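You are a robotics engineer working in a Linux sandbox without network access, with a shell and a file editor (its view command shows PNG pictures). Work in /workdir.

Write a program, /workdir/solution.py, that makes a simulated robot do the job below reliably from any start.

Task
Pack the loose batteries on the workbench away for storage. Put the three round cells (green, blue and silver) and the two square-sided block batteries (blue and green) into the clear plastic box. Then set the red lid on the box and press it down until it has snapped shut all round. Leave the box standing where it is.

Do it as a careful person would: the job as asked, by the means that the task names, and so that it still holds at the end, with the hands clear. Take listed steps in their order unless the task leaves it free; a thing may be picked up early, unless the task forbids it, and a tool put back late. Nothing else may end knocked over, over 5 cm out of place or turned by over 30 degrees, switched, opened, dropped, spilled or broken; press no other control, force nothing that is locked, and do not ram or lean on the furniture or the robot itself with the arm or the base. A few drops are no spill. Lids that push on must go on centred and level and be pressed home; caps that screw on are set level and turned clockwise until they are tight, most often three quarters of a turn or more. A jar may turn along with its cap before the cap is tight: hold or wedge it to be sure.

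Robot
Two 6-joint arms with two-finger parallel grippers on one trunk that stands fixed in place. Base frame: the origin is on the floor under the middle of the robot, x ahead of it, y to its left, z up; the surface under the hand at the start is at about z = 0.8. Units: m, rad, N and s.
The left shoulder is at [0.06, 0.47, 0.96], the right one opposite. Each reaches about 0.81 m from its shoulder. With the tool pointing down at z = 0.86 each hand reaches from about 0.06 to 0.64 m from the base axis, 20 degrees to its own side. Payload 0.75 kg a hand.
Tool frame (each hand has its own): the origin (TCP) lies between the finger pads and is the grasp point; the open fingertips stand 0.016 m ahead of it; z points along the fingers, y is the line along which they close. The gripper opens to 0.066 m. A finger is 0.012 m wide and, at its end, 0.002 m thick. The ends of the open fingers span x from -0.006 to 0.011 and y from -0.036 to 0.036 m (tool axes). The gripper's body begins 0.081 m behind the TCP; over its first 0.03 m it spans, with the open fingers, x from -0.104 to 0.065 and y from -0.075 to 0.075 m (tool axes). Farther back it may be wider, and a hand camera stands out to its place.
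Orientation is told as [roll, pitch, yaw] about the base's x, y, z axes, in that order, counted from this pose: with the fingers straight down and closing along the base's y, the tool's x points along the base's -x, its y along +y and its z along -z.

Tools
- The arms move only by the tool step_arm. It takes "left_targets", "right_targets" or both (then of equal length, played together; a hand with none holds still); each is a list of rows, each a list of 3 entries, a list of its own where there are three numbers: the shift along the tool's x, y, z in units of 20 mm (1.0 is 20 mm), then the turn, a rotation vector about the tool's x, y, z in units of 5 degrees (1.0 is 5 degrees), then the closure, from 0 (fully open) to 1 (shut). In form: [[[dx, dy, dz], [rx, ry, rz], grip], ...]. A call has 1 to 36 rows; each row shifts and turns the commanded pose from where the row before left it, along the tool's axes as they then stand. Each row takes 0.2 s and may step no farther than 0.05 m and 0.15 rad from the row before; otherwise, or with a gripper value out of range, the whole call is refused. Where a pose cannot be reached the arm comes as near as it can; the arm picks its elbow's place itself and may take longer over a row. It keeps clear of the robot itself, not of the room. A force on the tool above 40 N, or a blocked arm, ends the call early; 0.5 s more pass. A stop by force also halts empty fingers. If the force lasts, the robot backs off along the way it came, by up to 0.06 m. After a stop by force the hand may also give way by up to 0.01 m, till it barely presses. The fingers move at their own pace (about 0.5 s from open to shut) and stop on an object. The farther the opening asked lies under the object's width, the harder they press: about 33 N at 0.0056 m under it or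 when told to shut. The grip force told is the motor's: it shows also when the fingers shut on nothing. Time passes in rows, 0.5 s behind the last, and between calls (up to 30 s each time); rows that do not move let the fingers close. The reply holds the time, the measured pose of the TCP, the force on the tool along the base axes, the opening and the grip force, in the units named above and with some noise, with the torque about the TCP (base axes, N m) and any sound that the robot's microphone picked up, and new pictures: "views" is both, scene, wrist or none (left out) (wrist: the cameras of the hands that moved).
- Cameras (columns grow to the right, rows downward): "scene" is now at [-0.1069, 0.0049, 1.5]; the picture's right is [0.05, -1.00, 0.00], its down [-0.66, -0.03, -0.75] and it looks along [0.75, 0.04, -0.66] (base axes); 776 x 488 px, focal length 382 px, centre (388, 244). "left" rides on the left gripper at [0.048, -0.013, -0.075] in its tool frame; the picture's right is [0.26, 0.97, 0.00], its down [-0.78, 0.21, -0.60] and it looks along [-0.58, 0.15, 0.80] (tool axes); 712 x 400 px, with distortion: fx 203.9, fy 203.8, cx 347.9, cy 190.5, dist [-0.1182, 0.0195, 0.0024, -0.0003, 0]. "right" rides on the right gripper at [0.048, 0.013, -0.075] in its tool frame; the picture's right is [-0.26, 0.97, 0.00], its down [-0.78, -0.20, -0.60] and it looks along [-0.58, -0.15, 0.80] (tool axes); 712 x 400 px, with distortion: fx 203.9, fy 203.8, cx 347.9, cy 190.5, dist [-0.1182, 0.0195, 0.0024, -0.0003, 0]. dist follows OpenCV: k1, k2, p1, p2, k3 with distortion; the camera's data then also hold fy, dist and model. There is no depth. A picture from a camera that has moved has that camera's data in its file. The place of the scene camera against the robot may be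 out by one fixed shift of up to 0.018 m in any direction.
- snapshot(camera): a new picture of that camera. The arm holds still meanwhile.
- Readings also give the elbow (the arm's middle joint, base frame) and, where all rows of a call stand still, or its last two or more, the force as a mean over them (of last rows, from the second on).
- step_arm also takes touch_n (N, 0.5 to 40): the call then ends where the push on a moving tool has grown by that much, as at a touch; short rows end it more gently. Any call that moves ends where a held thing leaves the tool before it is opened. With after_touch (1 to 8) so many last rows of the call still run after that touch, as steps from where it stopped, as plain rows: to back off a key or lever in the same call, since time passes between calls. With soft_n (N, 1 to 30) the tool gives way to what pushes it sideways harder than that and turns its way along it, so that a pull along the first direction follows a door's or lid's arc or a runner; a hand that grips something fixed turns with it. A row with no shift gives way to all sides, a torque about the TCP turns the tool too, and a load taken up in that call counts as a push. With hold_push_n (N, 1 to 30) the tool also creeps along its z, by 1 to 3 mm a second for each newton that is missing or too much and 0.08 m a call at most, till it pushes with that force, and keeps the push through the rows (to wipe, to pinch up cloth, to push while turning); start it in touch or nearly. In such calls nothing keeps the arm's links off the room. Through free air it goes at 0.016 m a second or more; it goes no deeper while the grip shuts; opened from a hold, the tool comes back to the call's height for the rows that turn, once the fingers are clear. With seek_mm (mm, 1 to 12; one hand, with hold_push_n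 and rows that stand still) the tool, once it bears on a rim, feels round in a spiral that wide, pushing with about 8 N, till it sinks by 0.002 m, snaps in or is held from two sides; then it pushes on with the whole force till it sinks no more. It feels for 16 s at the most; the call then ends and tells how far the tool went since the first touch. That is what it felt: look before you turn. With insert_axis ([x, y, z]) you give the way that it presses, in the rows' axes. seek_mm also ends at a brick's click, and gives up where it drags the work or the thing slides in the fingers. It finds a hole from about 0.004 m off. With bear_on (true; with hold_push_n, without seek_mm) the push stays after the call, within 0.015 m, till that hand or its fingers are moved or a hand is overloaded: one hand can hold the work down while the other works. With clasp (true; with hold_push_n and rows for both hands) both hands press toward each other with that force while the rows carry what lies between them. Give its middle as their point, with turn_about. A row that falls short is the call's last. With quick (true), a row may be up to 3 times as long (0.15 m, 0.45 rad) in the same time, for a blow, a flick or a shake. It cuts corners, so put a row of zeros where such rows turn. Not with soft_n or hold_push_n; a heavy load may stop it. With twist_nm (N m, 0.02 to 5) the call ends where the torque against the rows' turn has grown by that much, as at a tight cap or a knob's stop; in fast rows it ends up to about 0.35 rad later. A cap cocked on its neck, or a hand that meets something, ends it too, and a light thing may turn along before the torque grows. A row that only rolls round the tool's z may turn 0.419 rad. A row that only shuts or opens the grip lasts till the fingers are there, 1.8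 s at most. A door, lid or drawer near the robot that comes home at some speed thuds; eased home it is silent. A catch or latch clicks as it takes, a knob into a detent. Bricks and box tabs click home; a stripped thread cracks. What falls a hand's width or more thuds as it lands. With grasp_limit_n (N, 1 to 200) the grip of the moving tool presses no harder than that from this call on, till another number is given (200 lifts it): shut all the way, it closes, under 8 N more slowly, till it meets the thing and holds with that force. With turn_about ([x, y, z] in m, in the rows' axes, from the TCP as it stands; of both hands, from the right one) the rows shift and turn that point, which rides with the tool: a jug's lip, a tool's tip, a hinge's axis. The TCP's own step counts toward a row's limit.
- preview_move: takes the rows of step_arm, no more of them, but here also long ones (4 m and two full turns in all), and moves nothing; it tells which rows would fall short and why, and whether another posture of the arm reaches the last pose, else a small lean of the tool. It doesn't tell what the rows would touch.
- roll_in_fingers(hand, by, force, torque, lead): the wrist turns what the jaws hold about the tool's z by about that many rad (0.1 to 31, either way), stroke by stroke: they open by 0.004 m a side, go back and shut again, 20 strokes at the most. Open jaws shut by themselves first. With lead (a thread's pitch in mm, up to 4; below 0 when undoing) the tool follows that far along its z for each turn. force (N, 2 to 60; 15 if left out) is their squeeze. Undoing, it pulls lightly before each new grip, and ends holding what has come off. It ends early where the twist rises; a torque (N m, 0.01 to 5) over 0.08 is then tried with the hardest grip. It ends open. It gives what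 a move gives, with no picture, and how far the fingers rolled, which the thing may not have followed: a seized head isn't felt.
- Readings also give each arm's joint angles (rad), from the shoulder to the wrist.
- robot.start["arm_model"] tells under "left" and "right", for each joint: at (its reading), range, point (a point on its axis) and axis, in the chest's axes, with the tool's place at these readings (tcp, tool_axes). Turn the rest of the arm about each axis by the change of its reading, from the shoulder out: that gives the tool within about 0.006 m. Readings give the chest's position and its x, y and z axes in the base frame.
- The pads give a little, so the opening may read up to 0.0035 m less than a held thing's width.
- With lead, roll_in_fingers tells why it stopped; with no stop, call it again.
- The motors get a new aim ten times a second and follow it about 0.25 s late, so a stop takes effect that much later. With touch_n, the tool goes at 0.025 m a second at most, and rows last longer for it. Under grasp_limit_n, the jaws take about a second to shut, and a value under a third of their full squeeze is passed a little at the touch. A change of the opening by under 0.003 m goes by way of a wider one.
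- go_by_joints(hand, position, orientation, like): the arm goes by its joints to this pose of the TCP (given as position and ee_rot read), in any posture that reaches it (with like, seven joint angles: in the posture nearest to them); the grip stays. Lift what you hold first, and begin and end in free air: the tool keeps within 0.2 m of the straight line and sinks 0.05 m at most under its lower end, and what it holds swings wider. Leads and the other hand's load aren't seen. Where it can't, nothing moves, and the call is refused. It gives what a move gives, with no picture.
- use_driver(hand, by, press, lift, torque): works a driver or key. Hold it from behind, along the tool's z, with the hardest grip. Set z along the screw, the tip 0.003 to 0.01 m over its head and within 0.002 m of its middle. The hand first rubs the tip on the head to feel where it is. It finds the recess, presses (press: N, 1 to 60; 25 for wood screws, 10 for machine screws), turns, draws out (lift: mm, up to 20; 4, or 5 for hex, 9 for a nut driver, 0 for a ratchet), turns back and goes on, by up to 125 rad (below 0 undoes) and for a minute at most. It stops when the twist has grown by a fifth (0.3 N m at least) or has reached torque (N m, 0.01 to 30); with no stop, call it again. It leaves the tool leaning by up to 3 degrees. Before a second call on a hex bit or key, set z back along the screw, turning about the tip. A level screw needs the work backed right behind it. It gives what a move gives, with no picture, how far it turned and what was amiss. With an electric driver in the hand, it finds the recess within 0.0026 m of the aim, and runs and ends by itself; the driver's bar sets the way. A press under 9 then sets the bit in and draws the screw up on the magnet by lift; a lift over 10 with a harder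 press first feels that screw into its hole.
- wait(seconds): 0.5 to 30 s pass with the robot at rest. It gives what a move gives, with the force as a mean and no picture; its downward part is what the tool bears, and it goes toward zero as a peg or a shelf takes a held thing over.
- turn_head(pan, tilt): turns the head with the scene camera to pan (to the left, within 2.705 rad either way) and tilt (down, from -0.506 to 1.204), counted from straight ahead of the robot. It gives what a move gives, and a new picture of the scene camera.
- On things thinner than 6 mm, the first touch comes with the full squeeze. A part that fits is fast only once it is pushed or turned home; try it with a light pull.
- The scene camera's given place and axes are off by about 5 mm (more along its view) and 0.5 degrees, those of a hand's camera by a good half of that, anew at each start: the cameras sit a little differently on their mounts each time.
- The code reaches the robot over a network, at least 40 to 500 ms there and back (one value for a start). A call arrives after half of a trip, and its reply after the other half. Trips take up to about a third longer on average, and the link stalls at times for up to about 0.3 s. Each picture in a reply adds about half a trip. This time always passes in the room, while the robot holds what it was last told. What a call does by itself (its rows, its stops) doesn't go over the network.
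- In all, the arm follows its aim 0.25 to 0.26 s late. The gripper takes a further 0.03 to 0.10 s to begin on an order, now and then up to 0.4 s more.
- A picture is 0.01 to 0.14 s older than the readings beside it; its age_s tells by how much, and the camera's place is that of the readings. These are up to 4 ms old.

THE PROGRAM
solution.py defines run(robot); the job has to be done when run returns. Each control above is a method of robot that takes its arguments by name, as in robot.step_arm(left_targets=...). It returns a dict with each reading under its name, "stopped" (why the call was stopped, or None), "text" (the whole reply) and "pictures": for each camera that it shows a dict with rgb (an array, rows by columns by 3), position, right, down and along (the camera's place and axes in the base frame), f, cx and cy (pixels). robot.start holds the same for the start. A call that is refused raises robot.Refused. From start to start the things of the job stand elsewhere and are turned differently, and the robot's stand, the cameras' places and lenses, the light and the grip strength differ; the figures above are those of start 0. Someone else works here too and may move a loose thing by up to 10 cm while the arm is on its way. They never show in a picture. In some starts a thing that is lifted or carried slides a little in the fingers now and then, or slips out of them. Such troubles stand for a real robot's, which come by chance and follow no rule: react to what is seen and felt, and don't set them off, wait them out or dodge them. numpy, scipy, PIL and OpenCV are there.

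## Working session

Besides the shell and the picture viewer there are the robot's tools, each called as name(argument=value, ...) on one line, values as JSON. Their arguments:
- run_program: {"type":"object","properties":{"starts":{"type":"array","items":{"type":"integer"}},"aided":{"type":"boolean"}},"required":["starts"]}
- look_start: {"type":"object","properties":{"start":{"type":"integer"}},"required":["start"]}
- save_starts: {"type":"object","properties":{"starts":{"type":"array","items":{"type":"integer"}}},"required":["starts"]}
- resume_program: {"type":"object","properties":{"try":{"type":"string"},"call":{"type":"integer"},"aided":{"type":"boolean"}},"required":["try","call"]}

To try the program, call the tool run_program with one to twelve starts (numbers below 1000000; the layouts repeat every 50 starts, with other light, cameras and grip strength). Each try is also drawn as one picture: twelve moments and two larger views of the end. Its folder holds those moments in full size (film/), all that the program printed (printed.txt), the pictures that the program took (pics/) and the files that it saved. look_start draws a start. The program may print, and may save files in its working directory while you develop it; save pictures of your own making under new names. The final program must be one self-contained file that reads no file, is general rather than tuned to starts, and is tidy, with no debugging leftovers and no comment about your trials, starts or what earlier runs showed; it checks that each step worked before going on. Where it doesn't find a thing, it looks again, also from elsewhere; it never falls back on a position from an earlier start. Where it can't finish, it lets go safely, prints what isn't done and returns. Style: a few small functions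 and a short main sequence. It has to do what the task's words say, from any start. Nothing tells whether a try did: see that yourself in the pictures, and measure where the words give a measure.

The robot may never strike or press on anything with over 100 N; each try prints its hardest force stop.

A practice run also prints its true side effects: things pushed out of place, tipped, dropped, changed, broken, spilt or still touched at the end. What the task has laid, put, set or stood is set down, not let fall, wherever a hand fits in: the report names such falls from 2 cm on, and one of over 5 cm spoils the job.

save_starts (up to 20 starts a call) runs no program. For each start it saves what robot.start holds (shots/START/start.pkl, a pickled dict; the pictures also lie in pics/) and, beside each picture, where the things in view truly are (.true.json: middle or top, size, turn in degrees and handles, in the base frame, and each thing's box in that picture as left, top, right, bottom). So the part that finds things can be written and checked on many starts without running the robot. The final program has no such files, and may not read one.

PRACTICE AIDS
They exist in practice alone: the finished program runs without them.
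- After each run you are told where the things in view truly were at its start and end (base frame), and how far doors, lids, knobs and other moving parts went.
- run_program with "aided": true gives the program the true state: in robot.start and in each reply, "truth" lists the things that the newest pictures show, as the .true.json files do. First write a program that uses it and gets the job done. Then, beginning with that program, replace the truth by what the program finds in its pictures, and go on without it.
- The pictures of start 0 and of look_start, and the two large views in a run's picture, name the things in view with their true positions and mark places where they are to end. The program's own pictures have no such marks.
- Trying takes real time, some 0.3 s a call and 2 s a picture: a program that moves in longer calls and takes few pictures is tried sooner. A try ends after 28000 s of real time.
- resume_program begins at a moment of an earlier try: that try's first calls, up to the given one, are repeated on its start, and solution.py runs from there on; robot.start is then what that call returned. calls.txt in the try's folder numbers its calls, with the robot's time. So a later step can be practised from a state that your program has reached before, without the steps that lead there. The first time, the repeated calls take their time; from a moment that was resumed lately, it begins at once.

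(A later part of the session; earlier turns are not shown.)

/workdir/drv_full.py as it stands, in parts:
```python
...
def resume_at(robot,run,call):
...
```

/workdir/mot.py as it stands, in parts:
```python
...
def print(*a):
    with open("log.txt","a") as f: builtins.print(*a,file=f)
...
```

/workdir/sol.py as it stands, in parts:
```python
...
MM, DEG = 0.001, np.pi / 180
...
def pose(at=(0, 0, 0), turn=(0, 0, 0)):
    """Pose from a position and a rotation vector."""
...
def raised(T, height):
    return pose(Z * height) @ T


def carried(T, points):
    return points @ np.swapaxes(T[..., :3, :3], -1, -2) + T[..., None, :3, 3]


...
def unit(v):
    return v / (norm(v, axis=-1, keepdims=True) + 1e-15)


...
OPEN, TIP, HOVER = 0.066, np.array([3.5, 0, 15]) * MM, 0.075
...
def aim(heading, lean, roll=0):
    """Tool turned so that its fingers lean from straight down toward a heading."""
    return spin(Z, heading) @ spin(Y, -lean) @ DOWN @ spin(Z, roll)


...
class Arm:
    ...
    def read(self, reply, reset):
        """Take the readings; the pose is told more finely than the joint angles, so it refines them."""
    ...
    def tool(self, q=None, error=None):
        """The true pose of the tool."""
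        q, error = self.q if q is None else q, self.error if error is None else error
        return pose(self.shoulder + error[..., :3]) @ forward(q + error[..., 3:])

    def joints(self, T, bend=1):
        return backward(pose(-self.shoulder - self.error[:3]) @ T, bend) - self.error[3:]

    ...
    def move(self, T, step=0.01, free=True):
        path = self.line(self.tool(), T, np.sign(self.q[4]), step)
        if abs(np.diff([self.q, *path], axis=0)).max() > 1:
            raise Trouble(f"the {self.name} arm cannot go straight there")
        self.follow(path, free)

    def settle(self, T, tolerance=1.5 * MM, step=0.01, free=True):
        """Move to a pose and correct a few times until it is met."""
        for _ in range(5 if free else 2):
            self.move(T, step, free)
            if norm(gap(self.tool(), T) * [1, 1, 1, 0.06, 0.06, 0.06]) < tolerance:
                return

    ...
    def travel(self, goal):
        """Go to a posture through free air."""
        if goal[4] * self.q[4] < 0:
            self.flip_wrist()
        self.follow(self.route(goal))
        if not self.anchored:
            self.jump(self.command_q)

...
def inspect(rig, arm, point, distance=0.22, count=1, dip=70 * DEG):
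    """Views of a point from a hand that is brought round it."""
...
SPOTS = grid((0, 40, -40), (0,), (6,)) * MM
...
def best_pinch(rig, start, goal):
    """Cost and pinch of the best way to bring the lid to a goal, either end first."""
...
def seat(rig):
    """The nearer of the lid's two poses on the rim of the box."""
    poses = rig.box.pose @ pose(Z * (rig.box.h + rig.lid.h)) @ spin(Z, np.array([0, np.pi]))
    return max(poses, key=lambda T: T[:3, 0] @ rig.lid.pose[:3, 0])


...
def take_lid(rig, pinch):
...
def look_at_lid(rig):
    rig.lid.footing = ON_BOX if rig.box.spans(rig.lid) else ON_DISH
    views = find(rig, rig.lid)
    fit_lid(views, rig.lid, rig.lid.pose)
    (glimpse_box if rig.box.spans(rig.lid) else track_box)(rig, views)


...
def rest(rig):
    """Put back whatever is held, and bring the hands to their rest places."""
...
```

resume_program(try="050_start159", call=385, aided=true)

```text
start 159: the program crashed; ended at 856 s after 3 calls; force stops 0; side effects: none; picture: runs/051_start159/film.png
truly, at the start (base frame, m): green rechargeable cell middle [0.45, 0.1, 0.807], turned 0.0 degrees; clear spares box middle [0.318, -0.051, 0.83], turned -89.0 degrees; blue rechargeable cell middle [0.39, 0.1, 0.807], turned 0.0 degrees; silver rechargeable cell middle [0.33, 0.1, 0.807], turned 0.0 degrees; block battery middle [0.48, -0.056, 0.824], turned 115.0 degrees; block battery middle [0.467, -0.101, 0.824], turned 95.0 degrees; lid middle [0.36, -0.24, 0.85], turned -90.0 degrees; steel parts dish middle [0.36, -0.24, 0.821], turned -90.0 degrees; red spare board middle [0.55, 0.095, 0.804], turned -79.0 degrees; soldering iron cord middle [0.578, -0.045, 0.808]; brass wool tip cleaner middle [0.61, -0.215, 0.814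], turned -90.0 degrees
truly, at the end (base frame, m): green rechargeable cell middle [0.315, -0.053, 0.811], turned 91.0 degrees; clear spares box middle [0.318, -0.04, 0.83], turned -89.0 degrees; blue rechargeable cell middle [0.316, -0.078, 0.811], turned 86.0 degrees; silver rechargeable cell middle [0.315, -0.094, 0.811], turned -99.0 degrees; purple spare board middle [0.545, -0.505, 0.804], turned -113.0 degrees; black spare board middle [0.545, 0.405, 0.804], turned -116.0 degrees; steel parts dish middle [0.36, -0.24, 0.821], turned -90.0 degrees; pliers middle [0.631, -0.571, 0.807], turned 2.0 degrees; parts scale tare button middle [0.574, -0.725, 0.819], slid to -0.0 (shut 0.0, open 0.002); circuit board with a cold joint middle [0.6, -0.33, 0.806], turned -84.0 degrees; marker pen middle [0.61, 0.33, 0.809], turned -20.0 degrees; wing nut middle [0.558, -0.265, 0.807], turned -50.0 degrees; flux pen middle [0.654, -0.413, 0.807], turned -97.0 degrees; parts scale middle [0.66, -0.67, 0.809], turned -90.0 degrees
truly, parts that move: parts scale tare button slides from 0 (shut) to 2 (open) mm: -0 at the start, -0 to -0 on the way, -0 at the end; heat dial turns from -125 (shut) to 125 (open) degrees: -125 at the start, -125 to -125 on the way, -125 at the end
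Traceback (most recent call last):
  File "/workdir/drv_pull.py", line 9, in run
    show('start %d'%call)
    ~~~~^^^^^^^^^^^^^^^^^
  File "/workdir/drv_pull.py", line 8, in show
    rec.snapshot(camera='scene');rec.snapshot(camera='right');print(tag,rec.T['lid']['centre'],rec.T['lid']['tilt'],rec.T['lid']['foot_top_z'],rec.T['clear spares box']['centre'],rec.T['clear spares box']['tilt'])
                                                                        ~~~~~^^^^^^^
KeyError: 'lid'
```

```bash
cd /workdir && cat > drv_pull.py <<'E'
from drv_full import *
def run(robot):
    t=robot.start['time'];run='050_start159'
    call=385 if t>800 else 326 if t<690 else 327
    rec,rig=resume_at(robot,run,call)
    for a in rig.arms: a.read(robot.start,True)
    def show(tag):
        for c in ('scene','right','left'): rec.snapshot(camera=c)
        print(tag,[[t.get(k) for k in ('centre','tilt','foot_top_z')] for t in (rec.T.get('lid',{}),rec.T['clear spares box'])])
    if call<385:
        rig.right.opening=0;rig.right.move(sol.raised(rig.right.tool(),.04),free=False);show('up');sol.rest(rig);sol.look_at_lid(rig);show('seen');return
    sol.look_at_lid(rig);show('seen');c,p=sol.best_pinch(rig,rig.lid.pose,sol.seat(rig));print(c,p.arm.name,p.angle/sol.DEG)
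    try: sol.take_lid(rig,p)
    except sol.Trouble as e: print(e)
    show('pulled')
E
python3 -c "import drv_pull"
```

```text
(no output)
```

resume_program(try="050_start159", call=385, aided=true)

```text
start 159: the program ran to its end; ended at 955 s after 53 calls; force stops 0; side effects: spares box was pushed out of place; spares box/cap is still touched; picture: runs/052_start159/film.png
truly, at the start (base frame, m): green rechargeable cell middle [0.45, 0.1, 0.807], turned 0.0 degrees; clear spares box middle [0.318, -0.051, 0.83], turned -89.0 degrees; blue rechargeable cell middle [0.39, 0.1, 0.807], turned 0.0 degrees; silver rechargeable cell middle [0.33, 0.1, 0.807], turned 0.0 degrees; block battery middle [0.48, -0.056, 0.824], turned 115.0 degrees; block battery middle [0.467, -0.101, 0.824], turned 95.0 degrees; lid middle [0.36, -0.24, 0.85], turned -90.0 degrees; steel parts dish middle [0.36, -0.24, 0.821], turned -90.0 degrees; red spare board middle [0.55, 0.095, 0.804], turned -79.0 degrees; soldering iron cord middle [0.578, -0.045, 0.808]; brass wool tip cleaner middle [0.61, -0.215, 0.814], turned -90.0 degrees
truly, at the end (base frame, m): clear spares box middle [0.322, -0.032, 0.872], turned -88.0 degrees; block battery middle [0.321, 0.014, 0.883], turned 180.0 degrees; block battery middle [0.323, -0.013, 0.875], turned -179.0 degrees; lid middle [0.32, -0.04, 0.901], turned -87.0 degrees; red spare board middle [0.55, 0.095, 0.804], turned -79.0 degrees; soldering iron cord middle [0.578, -0.045, 0.808]; steel parts dish middle [0.36, -0.24, 0.821], turned -90.0 degrees; large nut middle [0.538, -0.19, 0.803], turned -90.0 degrees; purple spare board middle [0.545, -0.505, 0.804], turned -113.0 degrees; heat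 dial middle [0.68, 0.0, 0.83], turned to -125.0 degrees (shut -125.0, open 125.0); large washer middle [0.553, -0.225, 0.801], turned -10.0 degrees; touch stylus middle [0.631, 0.231, 0.804], turned 104.0 degrees; cross screwdriver middle [0.69, 0.155, 0.815], turned -6.0 degrees; brass wool tip cleaner middle [0.61, -0.215, 0.814], turned -90.0 degrees; soldering iron middle [0.7, -0.135, 0.838], turned 90.0 degrees; wing nut middle [0.558, -0.265, 0.807], turned -50.0 degrees
truly, parts that move: heat dial turns from -125 (shut) to 125 (open) degrees: -125 at the start, -125 to -125 on the way, -125 at the end; soldering station switch turns from -10 (shut) to 10 (open) degrees: -10 at the start, -10 to -10 on the way, -10 at the end
seen [[[0.318, -0.04, 0.861], 0, [0.852, 0.869]], [[0.318, -0.04, 0.83], 0, [0.8, 0.861]]]
0.6109347607783062 left 36.0
pulled [[[0.32, -0.04, 0.901], 16, [0.867, 0.935]], [[0.322, -0.032, 0.872], 16, [0.818, 0.926]]]
```

```bash
cd /workdir && cat > drv_pull.py <<'E'
from drv_full import *
from sol import *
def run(robot):
    t=robot.start['time'];run,call=('050_start159',385) if abs(t-855)<3 else ('050_start162',365)
    rec,rig=resume_at(robot,run,call)
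    for a in rig.arms: a.read(robot.start,True)
    arm=rig.right
    def show(tag):
        rec.T.pop('lid',0)
        for c in ('scene','right','left'):
            rec.snapshot(camera=c)
            if 'lid' in rec.T: break
        print(tag,[t.get('centre') for t in (rec.T.get('lid',{}),rec.T['clear spares box'])],rec.T.get('lid',{}).get('foot_top_z'),'%.4f'%arm.tool()[2,3],rec.last['right_contact_force'],rig.snaps)
    inspect(rig,rig.left,rig.lid.pose[:3,3],dip=35*DEG);show('seen')
    spot=carried(rig.lid.pose,SPOTS)[0];o=unit((spot-arm.shoulder)*[1,1,0]);tool=pose(spot)@aim(np.arctan2(o[1],o[0]),5*DEG)@pose(-TIP)
    arm.opening=0;arm.travel(arm.joints(raised(tool,.04)));arm.settle(raised(tool,.012),3*MM)
    for d in (0,2,4,6,8,10,12,14,16,18,22,26,30):
        arm.move(pose(-d*MM*(Z+.2*o))@tool,step=.003,free=False);show(d)
    arm.move(raised(tool,.04),free=False);show('up')
E
python3 -c "import drv_pull"; sed -n 365p runs/050_start162/calls.txt
```

```text
365 846.4 s snapshot
```

resume_program(try="050_start162", call=365, aided=true)

```text
start 162: the program crashed; ended at 867 s after 8 calls; force stops 0; side effects: none; picture: runs/053_start162/film.png
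truly, at the start (base frame, m): green rechargeable cell middle [0.5, 0.15, 0.807], turned 0.0 degrees; clear spares box middle [0.39, 0.0, 0.83], turned -90.0 degrees; blue rechargeable cell middle [0.44, 0.15, 0.807], turned 0.0 degrees; silver rechargeable cell middle [0.38, 0.15, 0.807], turned 0.0 degrees; block battery middle [0.531, 0.031, 0.824], turned 138.0 degrees; block battery middle [0.473, 0.032, 0.824], turned 92.0 degrees; lid middle [0.41, -0.19, 0.85], turned -90.0 degrees; steel parts dish middle [0.41, -0.19, 0.821], turned -90.0 degrees; red spare board middle [0.6, 0.145, 0.804], turned -79.0 degrees; soldering iron cord middle [0.628, 0.005, 0.808]; brass wool tip cleaner middle [0.66, -0.165, 0.814], turned -90.0 degrees; circuit board with a cold joint middle [0.65, -0.28, 0.806], turned -84.0 degrees
truly, at the end (base frame, m): clear spares box middle [0.374, 0.024, 0.83], turned -88.0 degrees; lid middle [0.373, 0.024, 0.861], turned -88.0 degrees; steel parts dish middle [0.41, -0.19, 0.821], turned -90.0 degrees; red spare board middle [0.6, 0.145, 0.804], turned -79.0 degrees; soldering iron cord middle [0.628, 0.005, 0.808]; large nut middle [0.588, -0.14, 0.803], turned -90.0 degrees; large washer middle [0.603, -0.175, 0.801], turned -10.0 degrees; wing nut middle [0.608, -0.215, 0.807], turned -50.0 degrees; brass wool tip cleaner middle [0.66, -0.165, 0.814], turned -90.0 degrees; touch stylus middle [0.681, 0.281, 0.804], turned 104.0 degrees; soldering iron middle [0.75, -0.085, 0.838], turned 90.0 degrees; cross screwdriver middle [0.74, 0.205, 0.815], turned -6.0 degrees
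truly, parts that move: parts scale tare button slides from 0 (shut) to 2 (open) mm: -0 at the start, -0 to -0 on the way, -0 at the end; heat dial turns from -125 (shut) to 125 (open) degrees: -125 at the start, -125 to -125 on the way, -125 at the end
seen [[0.373, 0.024, 0.861], [0.374, 0.024, 0.83]] [0.852, 0.869] 1.0523 [2.4, -0.6, 0.5] 0
Traceback (most recent call last):
  File "/workdir/drv_pull.py", line 16, in run
    arm.opening=0;arm.travel(arm.joints(raised(tool,.04)));arm.settle(raised(tool,.012),3*MM)
                  ~~~~~~~~~~^^^^^^^^^^^^^^^^^^^^^^^^^^^^^^
  File "/workdir/sol.py", line 326, in travel
    self.follow(self.route(goal))
    ~~~~~~~~~~~^^^^^^^^^^^^^^^^^^
  File "/workdir/drv_full.py", line 12, in follow
    old(self,*a,**k);lid=rec.rig.lid
    ~~~^^^^^^^^^^^^^
  File "/workdir/rec.py", line 36, in follow
    try: old(self,path,free,pause,**k)
         ~~~^^^^^^^^^^^^^^^^^^^^^^^^^^
  File "/workdir/sol.py", line 230, in follow
    raise Trouble(f"the {self.name} arm did not arrive")
sol.Trouble: the right arm did not arrive
```

```bash
cd /workdir && cut -c1-330 runs/053_start162/log.txt
```

```text
STEP pack
    mv 2 l [0.3539 0.089  0.9837] e [1.1 1.  5.6] [ 0.2 -0.7  0.1] q [-0.92  0.15  1.7  -0.01  0.85  0.01] F [-3.5, 5.1, -5.7] w 0.066 t 853.0
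  ! 8 step_arm None ['right hand out of reach, approached as far as the arm can: row 10 (row 10: the arm would meet the other arm; short by 0.02 m and 0.0 rad)']
    mv 8 r [0.3665 0.0045 1.0178] e [-15.9 -21.5  91.3] [ 1.5 -2.   0.1] q [ 1.03  0.76  0.56 -0.06  1.72  0.01] F [-6.9, -12.1, 9.1] w 0.0 t 866.5
```

```bash
cd /workdir && sed -i 's/inspect(rig,rig.left,rig.lid.pose\[:3,3\],dip=35\*DEG)/inspect(rig,rig.left,rig.lid.pose[:3,3]+[0,.12,-.03],.25,dip=30*DEG)/' drv_pull.py && python3 -c "import drv_pull"
```

```text
(no output)
```

resume_program(try="050_start162", call=365, aided=true)

```text
start 162: the program ran to its end; ended at 907 s after 38 calls; force stops 0; side effects: none; picture: runs/054_start162/film.png
truly, at the start (base frame, m): green rechargeable cell middle [0.5, 0.15, 0.807], turned 0.0 degrees; clear spares box middle [0.39, 0.0, 0.83], turned -90.0 degrees; blue rechargeable cell middle [0.44, 0.15, 0.807], turned 0.0 degrees; silver rechargeable cell middle [0.38, 0.15, 0.807], turned 0.0 degrees; block battery middle [0.531, 0.031, 0.824], turned 138.0 degrees; block battery middle [0.473, 0.032, 0.824], turned 92.0 degrees; lid middle [0.41, -0.19, 0.85], turned -90.0 degrees; steel parts dish middle [0.41, -0.19, 0.821], turned -90.0 degrees; red spare board middle [0.6, 0.145, 0.804], turned -79.0 degrees; soldering iron cord middle [0.628, 0.005, 0.808]; brass wool tip cleaner middle [0.66, -0.165, 0.814], turned -90.0 degrees; circuit board with a cold joint middle [0.65, -0.28, 0.806], turned -84.0 degrees
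truly, at the end (base frame, m): clear spares box middle [0.374, 0.025, 0.83], turned -88.0 degrees; silver rechargeable cell middle [0.367, 0.067, 0.811], turned 77.0 degrees; lid middle [0.374, 0.025, 0.861], turned -88.0 degrees; red spare board middle [0.6, 0.145, 0.804], turned -79.0 degrees; touch stylus middle [0.681, 0.281, 0.804], turned 104.0 degrees; steel parts dish middle [0.41, -0.19, 0.821], turned -90.0 degrees; marker pen middle [0.66, 0.38, 0.809], turned -20.0 degrees; black spare board middle [0.595, 0.455, 0.804], turned -116.0 degrees; soldering iron cord middle [0.628, 0.005, 0.808]; cross screwdriver middle [0.74, 0.205, 0.815], turned -6.0 degrees; large nut middle [0.588, -0.14, 0.803], turned -90.0 degrees; large washer middle [0.603, -0.175, 0.801], turned -10.0 degrees; soldering station switch middle [0.734, 0.088, 0.827], turned to -10.0 degrees (shut -10.0, open 10.0); heat dial middle [0.73, 0.05, 0.83], turned to -125.0 degrees (shut -125.0, open 125.0); wing nut middle [0.608, -0.215, 0.807], turned -50.0 degrees; brass wool tip cleaner middle [0.66, -0.165, 0.814], turned -90.0 degrees
truly, parts that move: soldering station switch turns from -10 (shut) to 10 (open) degrees: -10 at the start, -10 to -10 on the way, -10 at the end; heat dial turns from -125 (shut) to 125 (open) degrees: -125 at the start, -125 to -125 on the way, -125 at the end
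seen [[0.373, 0.024, 0.861], [0.374, 0.024, 0.83]] [0.852, 0.869] 1.0523 [2.3, -0.5, 0.4] 0
0 [[0.373, 0.024, 0.861], [0.374, 0.024, 0.83]] [0.852, 0.869] 0.8852 [-6.8, -11.5, -4.3] 0
2 [[0.373, 0.024, 0.861], [0.374, 0.024, 0.83]] [0.852, 0.869] 0.8872 [-10.6, -17.7, -4.4] 0
4 [[0.373, 0.024, 0.861], [0.374, 0.024, 0.83]] [0.852, 0.869] 0.8826 [-2.9, -6.0, -3.5] 0
6 [[0.373, 0.024, 0.861], [0.374, 0.024, 0.83]] [0.852, 0.869] 0.8824 [10.5, 16.0, 3.9] 0
8 [[0.373, 0.024, 0.861], [0.374, 0.024, 0.83]] [0.852, 0.869] 0.8830 [0.8, 0.9, 0.8] 1
10 [[0.373, 0.024, 0.861], [0.374, 0.024, 0.83]] [0.852, 0.869] 0.8825 [2.7, 3.6, 4.3] 1
12 [[0.373, 0.024, 0.861], [0.374, 0.024, 0.83]] [0.852, 0.869] 0.8825 [-0.4, -2.7, 1.2] 1
14 [[0.373, 0.024, 0.861], [0.374, 0.024, 0.83]] [0.852, 0.869] 0.8825 [12.4, 21.4, 11.0] 1
16 [[0.374, 0.025, 0.861], [0.374, 0.024, 0.83]] [0.852, 0.869] 0.8828 [-8.2, -14.7, -0.9] 1
18 [[0.374, 0.025, 0.861], [0.374, 0.024, 0.83]] [0.852, 0.869] 0.8826 [-4.9, -7.9, 3.6] 1
22 [[0.374, 0.025, 0.861], [0.374, 0.025, 0.83]] [0.852, 0.869] 0.8829 [-1.6, -5.0, 6.8] 1
26 [[0.374, 0.025, 0.861], [0.374, 0.025, 0.83]] [0.852, 0.869] 0.8829 [11.5, 16.1, 15.6] 1
30 [[0.374, 0.025, 0.861], [0.374, 0.025, 0.83]] [0.852, 0.869] 0.8829 [4.3, 6.7, 15.0] 1
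up [[0.374, 0.025, 0.861], [0.374, 0.025, 0.83]] [0.852, 0.869] 0.9310 [-12.3, -19.8, -6.3] 1
```

```bash
cd /workdir && cat > drv_pull.py <<'E'
from drv_full import *
from sol import *
def run(robot):
    mode=int(open('/workdir/mode.txt').read());open('/workdir/mode.txt','w').write(str(mode+1)) if os.access('/workdir/mode.txt',os.W_OK) else 0
    rec,rig=resume_at(robot,'050_start162',365)
    for a in rig.arms: a.read(robot.start,True)
    arm=rig.right
    def show(tag):
        rec.T.pop('lid',0)
        for c in ('left','scene','right'):
            rec.snapshot(camera=c)
            if 'lid' in rec.T: break
        print(tag,[t.get('centre') for t in (rec.T.get('lid',{}),rec.T['clear spares box'])],rec.T.get('lid',{}).get('foot_top_z'),'%.4f'%arm.tool()[2,3],rec.last['right_contact_force'][2],rig.snaps)
    inspect(rig,rig.left,rig.lid.pose[:3,3]+[0,.12,-.03],.25,dip=30*DEG);print('mode',mode)
    def push(xy,d,step=.008):
        spot=carried(rig.lid.pose,np.array([[*xy,6]])*MM)[0];o=unit((spot-arm.shoulder)*[1,1,0]);tool=pose(spot)@aim(np.arctan2(o[1],o[0]),5*DEG)@pose(-TIP)
        arm.opening=0;arm.travel(arm.joints(raised(tool,.04)));arm.settle(raised(tool,.012),3*MM)
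        arm.move(pose(-d*MM*(Z+.2*o))@tool,step=step,free=False);show((xy,d));arm.move(raised(tool,.04),free=False);show('up')
    if mode==0:
        for xy in ((0,0),(40,0),(-40,0)): push(xy,18)
    if mode==1:
        push((0,0),18,.001)
    if mode==2:
        for d in (7,9,11):
            if not rig.snaps: push((0,0),d,.003)
        for xy in ((0,0),(62,0),(-62,0),(0,30),(0,-30)): push(xy,28)
E
python3 -c "import drv_pull"; echo 0 > mode.txt; chmod 666 mode.txt
```

```text
(no output)
```

resume_program(try="050_start162", call=365, aided=true)

```text
start 162: the program ran to its end; ended at 908 s after 31 calls; force stops 0; side effects: none; picture: runs/055_start162/film.png
truly, at the start (base frame, m): green rechargeable cell middle [0.5, 0.15, 0.807], turned 0.0 degrees; clear spares box middle [0.39, 0.0, 0.83], turned -90.0 degrees; blue rechargeable cell middle [0.44, 0.15, 0.807], turned 0.0 degrees; silver rechargeable cell middle [0.38, 0.15, 0.807], turned 0.0 degrees; block battery middle [0.531, 0.031, 0.824], turned 138.0 degrees; block battery middle [0.473, 0.032, 0.824], turned 92.0 degrees; lid middle [0.41, -0.19, 0.85], turned -90.0 degrees; steel parts dish middle [0.41, -0.19, 0.821], turned -90.0 degrees; red spare board middle [0.6, 0.145, 0.804], turned -79.0 degrees; soldering iron cord middle [0.628, 0.005, 0.808]; brass wool tip cleaner middle [0.66, -0.165, 0.814], turned -90.0 degrees; circuit board with a cold joint middle [0.65, -0.28, 0.806], turned -84.0 degrees
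truly, at the end (base frame, m): clear spares box middle [0.376, 0.027, 0.83], turned -88.0 degrees; silver rechargeable cell middle [0.369, 0.069, 0.811], turned 77.0 degrees; lid middle [0.376, 0.027, 0.861], turned -88.0 degrees; steel parts dish middle [0.41, -0.19, 0.821], turned -90.0 degrees; red spare board middle [0.6, 0.145, 0.804], turned -79.0 degrees; touch stylus middle [0.681, 0.281, 0.804], turned 104.0 degrees; marker pen middle [0.66, 0.38, 0.809], turned -20.0 degrees; black spare board middle [0.595, 0.455, 0.804], turned -116.0 degrees; large nut middle [0.588, -0.14, 0.803], turned -90.0 degrees; soldering iron cord middle [0.628, 0.005, 0.808]; cross screwdriver middle [0.74, 0.205, 0.815], turned -6.0 degrees; large washer middle [0.603, -0.175, 0.801], turned -10.0 degrees; wing nut middle [0.608, -0.215, 0.807], turned -50.0 degrees; soldering station switch middle [0.734, 0.088, 0.827], turned to -10.0 degrees (shut -10.0, open 10.0); brass wool tip cleaner middle [0.66, -0.165, 0.814], turned -90.0 degrees; heat dial middle [0.73, 0.05, 0.83], turned to -125.0 degrees (shut -125.0, open 125.0)
truly, parts that move: soldering station switch turns from -10 (shut) to 10 (open) degrees: -10 at the start, -10 to -10 on the way, -10 at the end; heat dial turns from -125 (shut) to 125 (open) degrees: -125 at the start, -125 to -125 on the way, -125 at the end
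mode 0
((0, 0), 18) [[0.374, 0.025, 0.86], [0.374, 0.024, 0.83]] [0.852, 0.869] 0.8825 10.4 0
up [[0.374, 0.025, 0.861], [0.374, 0.024, 0.83]] [0.852, 0.869] 0.9306 -5.7 1
((40, 0), 18) [[0.375, 0.027, 0.861], [0.375, 0.026, 0.83]] [0.852, 0.869] 0.8831 -1.1 1
up [[0.375, 0.027, 0.861], [0.375, 0.026, 0.83]] [0.852, 0.869] 0.9228 -5.0 1
((-40, 0), 18) [[0.376, 0.027, 0.861], [0.376, 0.027, 0.83]] [0.852, 0.869] 0.8823 9.4 1
up [[0.376, 0.027, 0.861], [0.376, 0.027, 0.83]] [0.852, 0.869] 0.9247 -2.7 1
```

```bash
cd /workdir && ls && cat mode.txt && cat drv_pull.py && cat full.py && cat drv_full.py && cat solution.py
```

```text
__pycache__
bd.py
bd2.py
bd3.py
bd4.py
bd5.py
blk.py
build.sh
bx.py
bx2.py
bx3.py
cam.py
carve.py
crop.py
dev.py
drv_drop.py
drv_full.py
drv_lid.py
drv_pull.py
drv_wide.py
e1.py
e2.py
e3.py
ed.py
edge.py
f1.py
f2.py
full.py
g1.py
g2.py
g3.py
grips.py
gt.pkl
h1.py
kin.py
m1.py
m2.py
mode.txt
mont.py
mot.py
mounts.pkl
mvd.py
off.py
ov.py
pics
pl.py
plot.py
rec.py
res.py
runs
sh.py
shapes.py
shots
sl.py
sl2.py
sm.py
sol.py
solution.py
src
src_bak1
src_bak2
src_bak3
start0
t1.py
t10.py
t11.py
t12.py
t13.py
t14.py
t15.py
t16.py
t17.py
t18.py
t19.py
t2.py
t20.py
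t21.py
t22.py
t23.py
t24.py
t25.py
t26.py
t27.py
t3.py
t30.py
t31.py
t32.py
t33.py
t34.py
t4.py
t5.py
t6.py
t7.py
t8.py
t9.py
tab.py
u1.py
u2.py
v
x_place.py
x_press.py
x_press2.py
x_press3.py
x_rub.py
x_tol.py
1from drv_full import *
from sol import *
def run(robot):
    mode=int(open('/workdir/mode.txt').read());open('/workdir/mode.txt','w').write(str(mode+1)) if os.access('/workdir/mode.txt',os.W_OK) else 0
    rec,rig=resume_at(robot,'050_start162',365)
    for a in rig.arms: a.read(robot.start,True)
    arm=rig.right
    def show(tag):
        rec.T.pop('lid',0)
        for c in ('left','scene','right'):
            rec.snapshot(camera=c)
            if 'lid' in rec.T: break
        print(tag,[t.get('centre') for t in (rec.T.get('lid',{}),rec.T['clear spares box'])],rec.T.get('lid',{}).get('foot_top_z'),'%.4f'%arm.tool()[2,3],rec.last['right_contact_force'][2],rig.snaps)
    inspect(rig,rig.left,rig.lid.pose[:3,3]+[0,.12,-.03],.25,dip=30*DEG);print('mode',mode)
    def push(xy,d,step=.008):
        spot=carried(rig.lid.pose,np.array([[*xy,6]])*MM)[0];o=unit((spot-arm.shoulder)*[1,1,0]);tool=pose(spot)@aim(np.arctan2(o[1],o[0]),5*DEG)@pose(-TIP)
        arm.opening=0;arm.travel(arm.joints(raised(tool,.04)));arm.settle(raised(tool,.012),3*MM)
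        arm.move(pose(-d*MM*(Z+.2*o))@tool,step=step,free=False);show((xy,d));arm.move(raised(tool,.04),free=False);show('up')
    if mode==0:
        for xy in ((0,0),(40,0),(-40,0)): push(xy,18)
    if mode==1:
        push((0,0),18,.001)
    if mode==2:
        for d in (7,9,11):
            if not rig.snaps: push((0,0),d,.003)
        for xy in ((0,0),(62,0),(-62,0),(0,30),(0,-30)): push(xy,28)
import sys
sys.path.insert(0,'/workdir')
from drv_full import run
import sys,os,glob
sys.path.insert(0,'/workdir')
import sol
from rec import *
def hook(robot):
    rec=Rec(robot);watch(sol,rec)
    oi=sol.Rig.__init__
    def init(self,r): oi(self,r);rec.rig=self
    sol.Rig.__init__=init
    old=sol.Arm.follow
    def follow(self,*a,**k):
        old(self,*a,**k);lid=rec.rig.lid
        if rec.T and lid.pose is not None and self.tool()[2,2]>-.8 and np.linalg.norm(self.tool()[:3,3]-lid.pose[:3,3])<0.11 and abs(self.tool()[2,3]-lid.pose[2,3])<.03:
            rec.snapshot(camera=self.name);lidrel(rec)
    sol.Arm.follow=follow
    of=sol.fit
    def fit(views,things,*a,**k):
        p=things[0].pose;of(views,things,*a,**k);t=things[0];g=sol.gap(p,t.pose)
        if 'spread' in k: log('  fit',rec.n,'pic',rec.np-1,t.name,'by',(g[:3]*1e3).round(1),np.degrees(g[3:]).round(1),describe(sol,rec,t),['%d/%d'%tuple(v.support(t)) for v in views])
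    sol.fit=fit
    ol=sol.fit_lid
    def fit_lid(views,t,pivot):
        p=t.pose
        try: ol(views,t,pivot)
        finally: g=sol.gap(p,t.pose);log('  fit',rec.n,'pic',rec.np-1,t.name,'by',(g[:3]*1e3).round(0),np.degrees(g[3:]).round(0),describe(sol,rec,t),'s%.2f'%rec.sup)
    sol.fit_lid=fit_lid
    oc=sol.confirm
    def confirm(views,t):
        rec.sup=sol.support(views,t);log('  conf',rec.n,t.name,'%.2f'%sol.support(views,t),['%d/%d'%tuple(v.support(t)) for v in views]);oc(views,t)
    sol.confirm=confirm
    def pr(*a): log('PRINT',rec.n,*a);print(*a)
    sol.print=pr
    oa=sol.attempt
    def attempt(rig,step,n):
        ok=oa(rig,step,n);log('STEP',step.__name__,ok,rec.n,'t',rec.last['time']);inbox(rec)
        if rec.T: lidrel(rec,step.__name__)
        pickle.dump(state(rig),open(step.__name__+'.pkl','wb'));return ok
    sol.attempt=attempt
    return rec
def resume(robot,run,name):
    rec=hook(robot);rig=sol.Rig(rec);restore(sol,rig,pickle.load(open(f'/workdir/runs/{run}/{name}.pkl','rb')));rec.snapshot(camera='scene');return rec,rig
def run(robot): sol.run(hook(robot))
def resume_at(robot,run,call):
    rec=hook(robot);rig=sol.Rig(rec);st=None
    with open(f'/workdir/runs/{run}/log.pkl','rb') as f:
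        while True:
            try: l=pickle.load(f)
            except EOFError: break
            if l['n']>call: break
            st=l['state']
    restore(sol,rig,st);rec.snapshot(camera='scene');log('STEP pack');return rec,rig
import sys
sys.path.insert(0,'/workdir')
from drv_pull import run
```

```bash
cd /workdir && cat src/8_*.py src/9_*.py
```

```text
# ---------------------------------------------------------------- the lid

BITE, GAPE, CARRY = 0.0105, 0.036, 0.91
SPOTS = grid((0, 40, -40), (0,), (6,)) * MM

# The lid fits the rim within a millimetre, so it is hooked over the far end and then over the far side of the box.
LANDING = ((4, 4, 22, 4.5, 0), (4, 4, 13, 4.5, 0), (-2, 4, 13, 4.5, 0), (-3.5, 4, 5.5, 2, 7),
           (-4, -3.5, 5.5, 2, 7), (-4.5, -4.5, 5.5, 5, 2))


class Pinch:
    """A way to move the lid by a corner, one finger on top and one under its skirt; it is too wide to grasp across.

    To keep the hand off the bench the fingers come in pitched down. They hold firmly only once the corner
    has been raised, with the far end still resting, so that the lid lies flat between them.
    """

    def __init__(self, lid, start, goal, arm, bend, corner, angle, roll, pitch):
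        self.start, self.goal, self.arm, self.bend = start, goal, arm, bend
        self.corner, self.angle, self.roll, self.pitch = corner, angle, roll, pitch
        self.heading = np.arctan2(-corner[1] * np.sin(angle), -corner[0] * np.cos(angle))
        clear_of_tab = max(37 * DEG, (angle + 82 * DEG) / 3)
        outward = corner * [np.cos(clear_of_tab), np.sin(clear_of_tab), 0]
        self.edge = pose(corner * [lid.a - lid.r, lid.b - lid.r, 0] + lid.r * outward - lid.h * Z)
        self.far_end = pose(-corner * 0.06 * X - lid.h * Z)
        self.flat = self.grasp(5 * DEG)

    def grasp(self, pitch):
        width = (0.0145 + BITE * np.sin(pitch)) / np.cos(pitch)
        return (self.edge @ aim(self.heading, np.pi / 2 - pitch, self.roll)
                @ pose(np.sign(self.roll) * width / 2 * Y + BITE * Z - TIP))

    def entry(self, resting, short=0):
        """The tool as it comes to the lid where that rests."""
        return resting @ self.grasp(self.pitch) @ pose(-short * Z)

    def tipped(self, resting):
        """The lid with its corner raised from where it rests."""
        lift = 0.02 + max(0, TABLE + 0.05 - resting[2, 3])
        return resting @ self.far_end @ spin(Y, -self.corner[0] * lift / 0.138) @ inv(self.far_end)

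    def landing(self, lengthwise, across, height, end_dip, side_dip):
        """The goal, shifted (mm) and dipped (degrees) away from the held corner, which is raised."""
        shift = Z * height - self.corner * [lengthwise, across, 0]
        dip = np.cross(self.corner * [end_dip, side_dip, 0], Z)
        return self.goal @ self.edge @ pose(shift * MM, dip * DEG) @ inv(self.edge)

    def passage(self):
        """Tool poses that carry the lid from over its start to over its goal."""
        A, B = (pose([*T[:2, 3], CARRY], Z * np.arctan2(T[1, 0], T[0, 0])) for T in (self.start, self.goal))
        return nudged(A, np.outer(np.linspace(0, 1, 16), gap(A, B))) @ inv(A) @ self.tipped(A) @ self.flat

    def onto_box(self):
        """Whether the goal is the lid's seat, not a place on the way."""
        return self.goal[2, 3] > TABLE + 0.058 and abs(self.goal[:3, 0] @ self.arm.rig.box.pose[:3, 0]) > 0.9

    def cost(self):
        arm, lid, box = self.arm, self.arm.rig.lid, self.arm.rig.box
        last = (self.landing(*LANDING[-1]) if self.onto_box() else self.tipped(self.goal)) @ self.flat
        tools = np.array([self.entry(self.start, 0.03), self.entry(self.start), self.tipped(self.start) @ self.flat,
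                          *self.passage(), last, last @ pose(-0.03 * Z)])
        path = arm.joints(tools, self.bend)
        cost = strain(path).max() + (abs(np.diff(path, axis=0)).max() / 0.5) ** 4
        if cost == np.inf:
            return cost
        body = arm.rig.clearance(carried(tools, HAND_BODY), arm, [lid]).min()
        ends = tools[[1] if self.onto_box() else [1, -2]]
        fingers = min(arm.clearance(ends, 0.018, [lid]).min(), Thing.distance(box, carried(ends, hand_points(GAPE))).min())
        awkward = (self.bend < 0) + ((self.angle / DEG - 42) / 20) ** 2 + (self.pitch / DEG - 20) / 4
        return cost + awkward + squeeze(body, 14 * MM) + squeeze(fingers, 3 * MM)


def best_pinch(rig, start, goal):
    """Cost and pinch of the best way to bring the lid to a goal, either end first."""
    pinches = [Pinch(rig.lid, start, *options) for options in itertools.product(
        (goal, goal @ spin(Z, np.pi)), rig.arms, (1, -1), grid((1, -1), (1, -1), (0,)),
        np.arange(12, 85, 8) * DEG, (np.pi / 2, -np.pi / 2), (20 * DEG, 40 * DEG))]
    costs = [pinch.cost() for pinch in pinches]
    return min(costs), pinches[np.argmin(costs)]


def seat(rig):
    """The nearer of the lid's two poses on the rim of the box."""
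    poses = rig.box.pose @ pose(Z * (rig.box.h + rig.lid.h)) @ spin(Z, np.array([0, np.pi]))
    return max(poses, key=lambda T: T[:3, 0] @ rig.lid.pose[:3, 0])


def plan_lid(rig):
    """The next move of the lid: to its seat or, where no arm can do that well, round on the dish or across the box."""
    best, plan = best_pinch(rig, rig.lid.pose, seat(rig))
    on_dish = raised(rig.dish.pose, rig.dish.h + rig.lid.h) @ spin(Z, np.arange(0, 180, 15) * DEG)
    across_box = seat(rig) @ spin(Z, np.arange(60, 121, 15) * DEG)
    for between, detour in [(T, 4) for T in on_dish] + [(T, 8) for T in across_box]:
        if best > detour + 1:
            cost, pinch = best_pinch(rig, rig.lid.pose, between)
            cost += detour + best_pinch(rig, between, seat(rig))[0]
            if cost < best:
                best, plan = cost, pinch
    if best > 50:
        raise Trouble("no way to take the lid to the box")
    return plan


def take_lid(rig, pinch):
    arm, lid = pinch.arm, rig.lid
    arm.opening = GAPE
    arm.travel(arm.joints(raised(pinch.entry(lid.pose, 0.03), HOVER), pinch.bend))
    confirm([rig.look(rig.head)], lid)
    arm.settle(raised(pinch.entry(lid.pose, 0.03), 0.01), 3 * MM)
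    fit([rig.look(arm)], [lid], spread=np.repeat([2 * MM, 0.5 * DEG], 3), reaches=(10, 6, 4, 3, 2))
    arm.settle(pinch.entry(lid.pose, 0.015))
    arm.settle(pinch.entry(lid.pose), step=0.005, free=False)
    arm.grip(0, force=3, pause=7)
    arm.move(pinch.tipped(lid.pose) @ pinch.flat, step=0.004, free=False)
    lid.pose = arm.tool() @ inv(pinch.flat)
    arm.seize(lid, 2 * lid.h)
    arm.move(pinch.passage()[0], step=0.006)


def fit_lid(views, lid, pivot):
    """Fit the lid's pose with its tilt, if need be from guesses turned about a pivot, and then mask it in the views."""
    trials = []
    for guess in pivot @ pose(turn=grid((0, 9, -9, 18, -18), (0, 8, -8), (0,)) * DEG) @ inv(pivot) @ lid.pose:
        lid.pose, loose = guess, [view.loosened() for view in views]
        fit(loose, [lid], [view.eye for view in loose], np.repeat([0.005, 0.1], 3), (12, 10, 8, 6, 4, 3, 2, 2))
        trials.append((support(loose, lid), lid.pose, loose))
        if trials[-1][0] > 0.6:
            break
    _, lid.pose, loose = max(trials, key=lambda trial: trial[0])
    confirm(loose, lid)
    for view in views:
        view.hide(carried(lid.pose, lid.corners))


def glimpse_box(rig, views):
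    """Under the lid the box shows poorly, so it is updated only if it has clearly moved."""
    twin = copy.copy(rig.box)
    if locate(views, twin, reach=0.15) and norm(gap(twin.pose, rig.box.pose)[:3]) > 0.004:
        track_box(rig, views)


def watch_lid(rig, arm):
    """See with all cameras how the lid sits in the fingers."""
    views = [rig.look(eye) for eye in (rig.head, rig.other(arm), arm)]
    fit_lid(views, rig.lid, arm.tool())
    arm.hold = inv(arm.tool()) @ rig.lid.pose
    return views[:2]


def hook_on(rig, pinch):
    arm = pinch.arm
    glimpse_box(rig, watch_lid(rig, arm))
    if norm(gap(pinch.goal, seat(rig)) * [1, 1, 1, 0, 0, 0.1]) > 0.03:
        raise Trouble("the box was moved")
    pinch.goal = seat(rig)
    first, *others = (pinch.landing(*stage) for stage in LANDING)
    arm.move(first @ inv(arm.hold))
    watch_lid(rig, arm)
    arm.settle(first @ inv(arm.hold))
    for stage in others:
        arm.move(stage @ inv(arm.hold), step=0.003, free=False)
    arm.let_go(0.006)


def move_lid(rig):
    pinch = plan_lid(rig)
    arm = pinch.arm
    take_lid(rig, pinch)
    arm.follow(arm.joints(pinch.passage(), pinch.bend))
    inspect(rig, rig.other(arm), rig.lid.pose[:3, 3], dip=35 * DEG)
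    if pinch.onto_box():
        hook_on(rig, pinch)
    else:
        watch_lid(rig, arm)
        arm.put_down(pinch.tipped(pinch.goal) @ inv(arm.hold), OPEN)


def stroke(rig, spot, depth, shifts=()):
    """Bear on a spot with shut fingers, then go through some shifts. The arm yields outward, so it is aimed inward."""
    options = []
    for arm, lean in itertools.product(rig.arms, np.arange(0, 41, 5) * DEG):
        outward = unit((spot - arm.shoulder) * [1, 1, 0])
        tool = pose(spot) @ aim(np.arctan2(outward[1], outward[0]), lean) @ pose(-TIP)
        options.append((strain(arm.joints(tool)) + (lean / 0.5) ** 2, arm, tool, outward))
    _, arm, tool, outward = min(options, key=lambda option: option[0])
    rig.other(arm).park()
    arm.opening = 0
    arm.travel(arm.joints(raised(tool, 0.04)))
    arm.settle(raised(tool, 0.012), 3 * MM)
    tool = pose(-depth * (Z + 0.2 * outward)) @ tool
    arm.move(tool, step=0.008, free=False)
    for shift in shifts:
        arm.move(pose(shift) @ tool, step=0.003, free=False)
    arm.move(raised(arm.tool(), 0.04), free=False)


def ease_in(rig, depth):
    """Slide a lid that is caught on the rim toward its place and its high side, and waggle it there."""
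    spots = carried(rig.lid.pose, SPOTS)
    misses = (carried(seat(rig), SPOTS) - spots) * [1, 1, 0]
    k = np.argmax(norm(misses, axis=1) + [0.003, 0, 0])
    uphill = -rig.lid.pose[:3, 2] * [1, 1, 0]
    shift = misses[k] + 0.008 * uphill / max(norm(uphill), 2 * DEG)
    aside = 0.003 * np.cross(unit(shift), Z)
    stroke(rig, spots[k], depth, (shift, shift + aside, shift - aside))


def look_at_lid(rig):
    rig.lid.footing = ON_BOX if rig.box.spans(rig.lid) else ON_DISH
    views = find(rig, rig.lid)
    fit_lid(views, rig.lid, rig.lid.pose)
    (glimpse_box if rig.box.spans(rig.lid) else track_box)(rig, views)


def seated(rig):
    """Whether the lid lies on the box with no side caught on the rim."""
    corners = carried(inv(rig.box.pose) @ rig.lid.pose, rig.lid.corners)
    return norm(corners.mean(0)[:2]) < 0.02 and corners[:, 2].max() < rig.box.h + 0.0125


def cover(rig):
    """Move the lid until it is seen to be seated on the box. If easing it in does not help, it is set on anew."""
    nudges = 0
    for _ in range(10):
        look_at_lid(rig)
        if seated(rig):
            return
        if nudges < 3 and (abs(carried(inv(seat(rig)) @ rig.lid.pose, SPOTS) - SPOTS) < (0.01, 0.025, 0.02)).all():
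            ease_in(rig, (0.005, 0.007, 0.01)[nudges])
            nudges += 1
        else:
            move_lid(rig)
            nudges = 0
        rest(rig)
    raise Trouble("the lid does not seat")


def press(rig):
    """Press on the middle of the lid and toward each end, ever harder, until it has snapped and lies flat."""
    for depth in (0.018, 0.024, 0.03):
        if not seated(rig):
            cover(rig)
        for spot in carried(rig.lid.pose, SPOTS):
            stroke(rig, spot, depth)
        look_at_lid(rig)
        if rig.snaps and seated(rig):
            return
    raise Trouble("the lid did not snap shut")


# ---------------------------------------------------------------- the job

def rest(rig):
    """Put back whatever is held, and bring the hands to their rest places."""
    for arm in sorted(rig.arms, key=lambda arm: -arm.tool()[2, 3]):
        if arm.held:
            arm.put_back()
        elif arm.clearance(arm.tool()) < 0.01:
            arm.let_go(0.012)
        arm.park()


def attempt(rig, step, tries):
    """Try a step, from the rest places, until it works."""
    for _ in range(tries):
        try:
            rest(rig)
            step(rig)
            return True
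        except (Trouble, rig.robot.Refused) as trouble:
            print(f"{step.__name__}: {trouble}")
    return False


def run(robot):
    rig = Rig(robot)
    if not (attempt(rig, survey, 6) and attempt(rig, pack, 14)):
        print("Not done: the batteries are not all in the box, and the lid is not on.")
    elif not attempt(rig, cover, 5):
        print("Not done: the lid is not on the box.")
    elif not attempt(rig, press, 2):
        print("Not done: the lid has not snapped shut.")
    attempt(rig, rest, 3)
```

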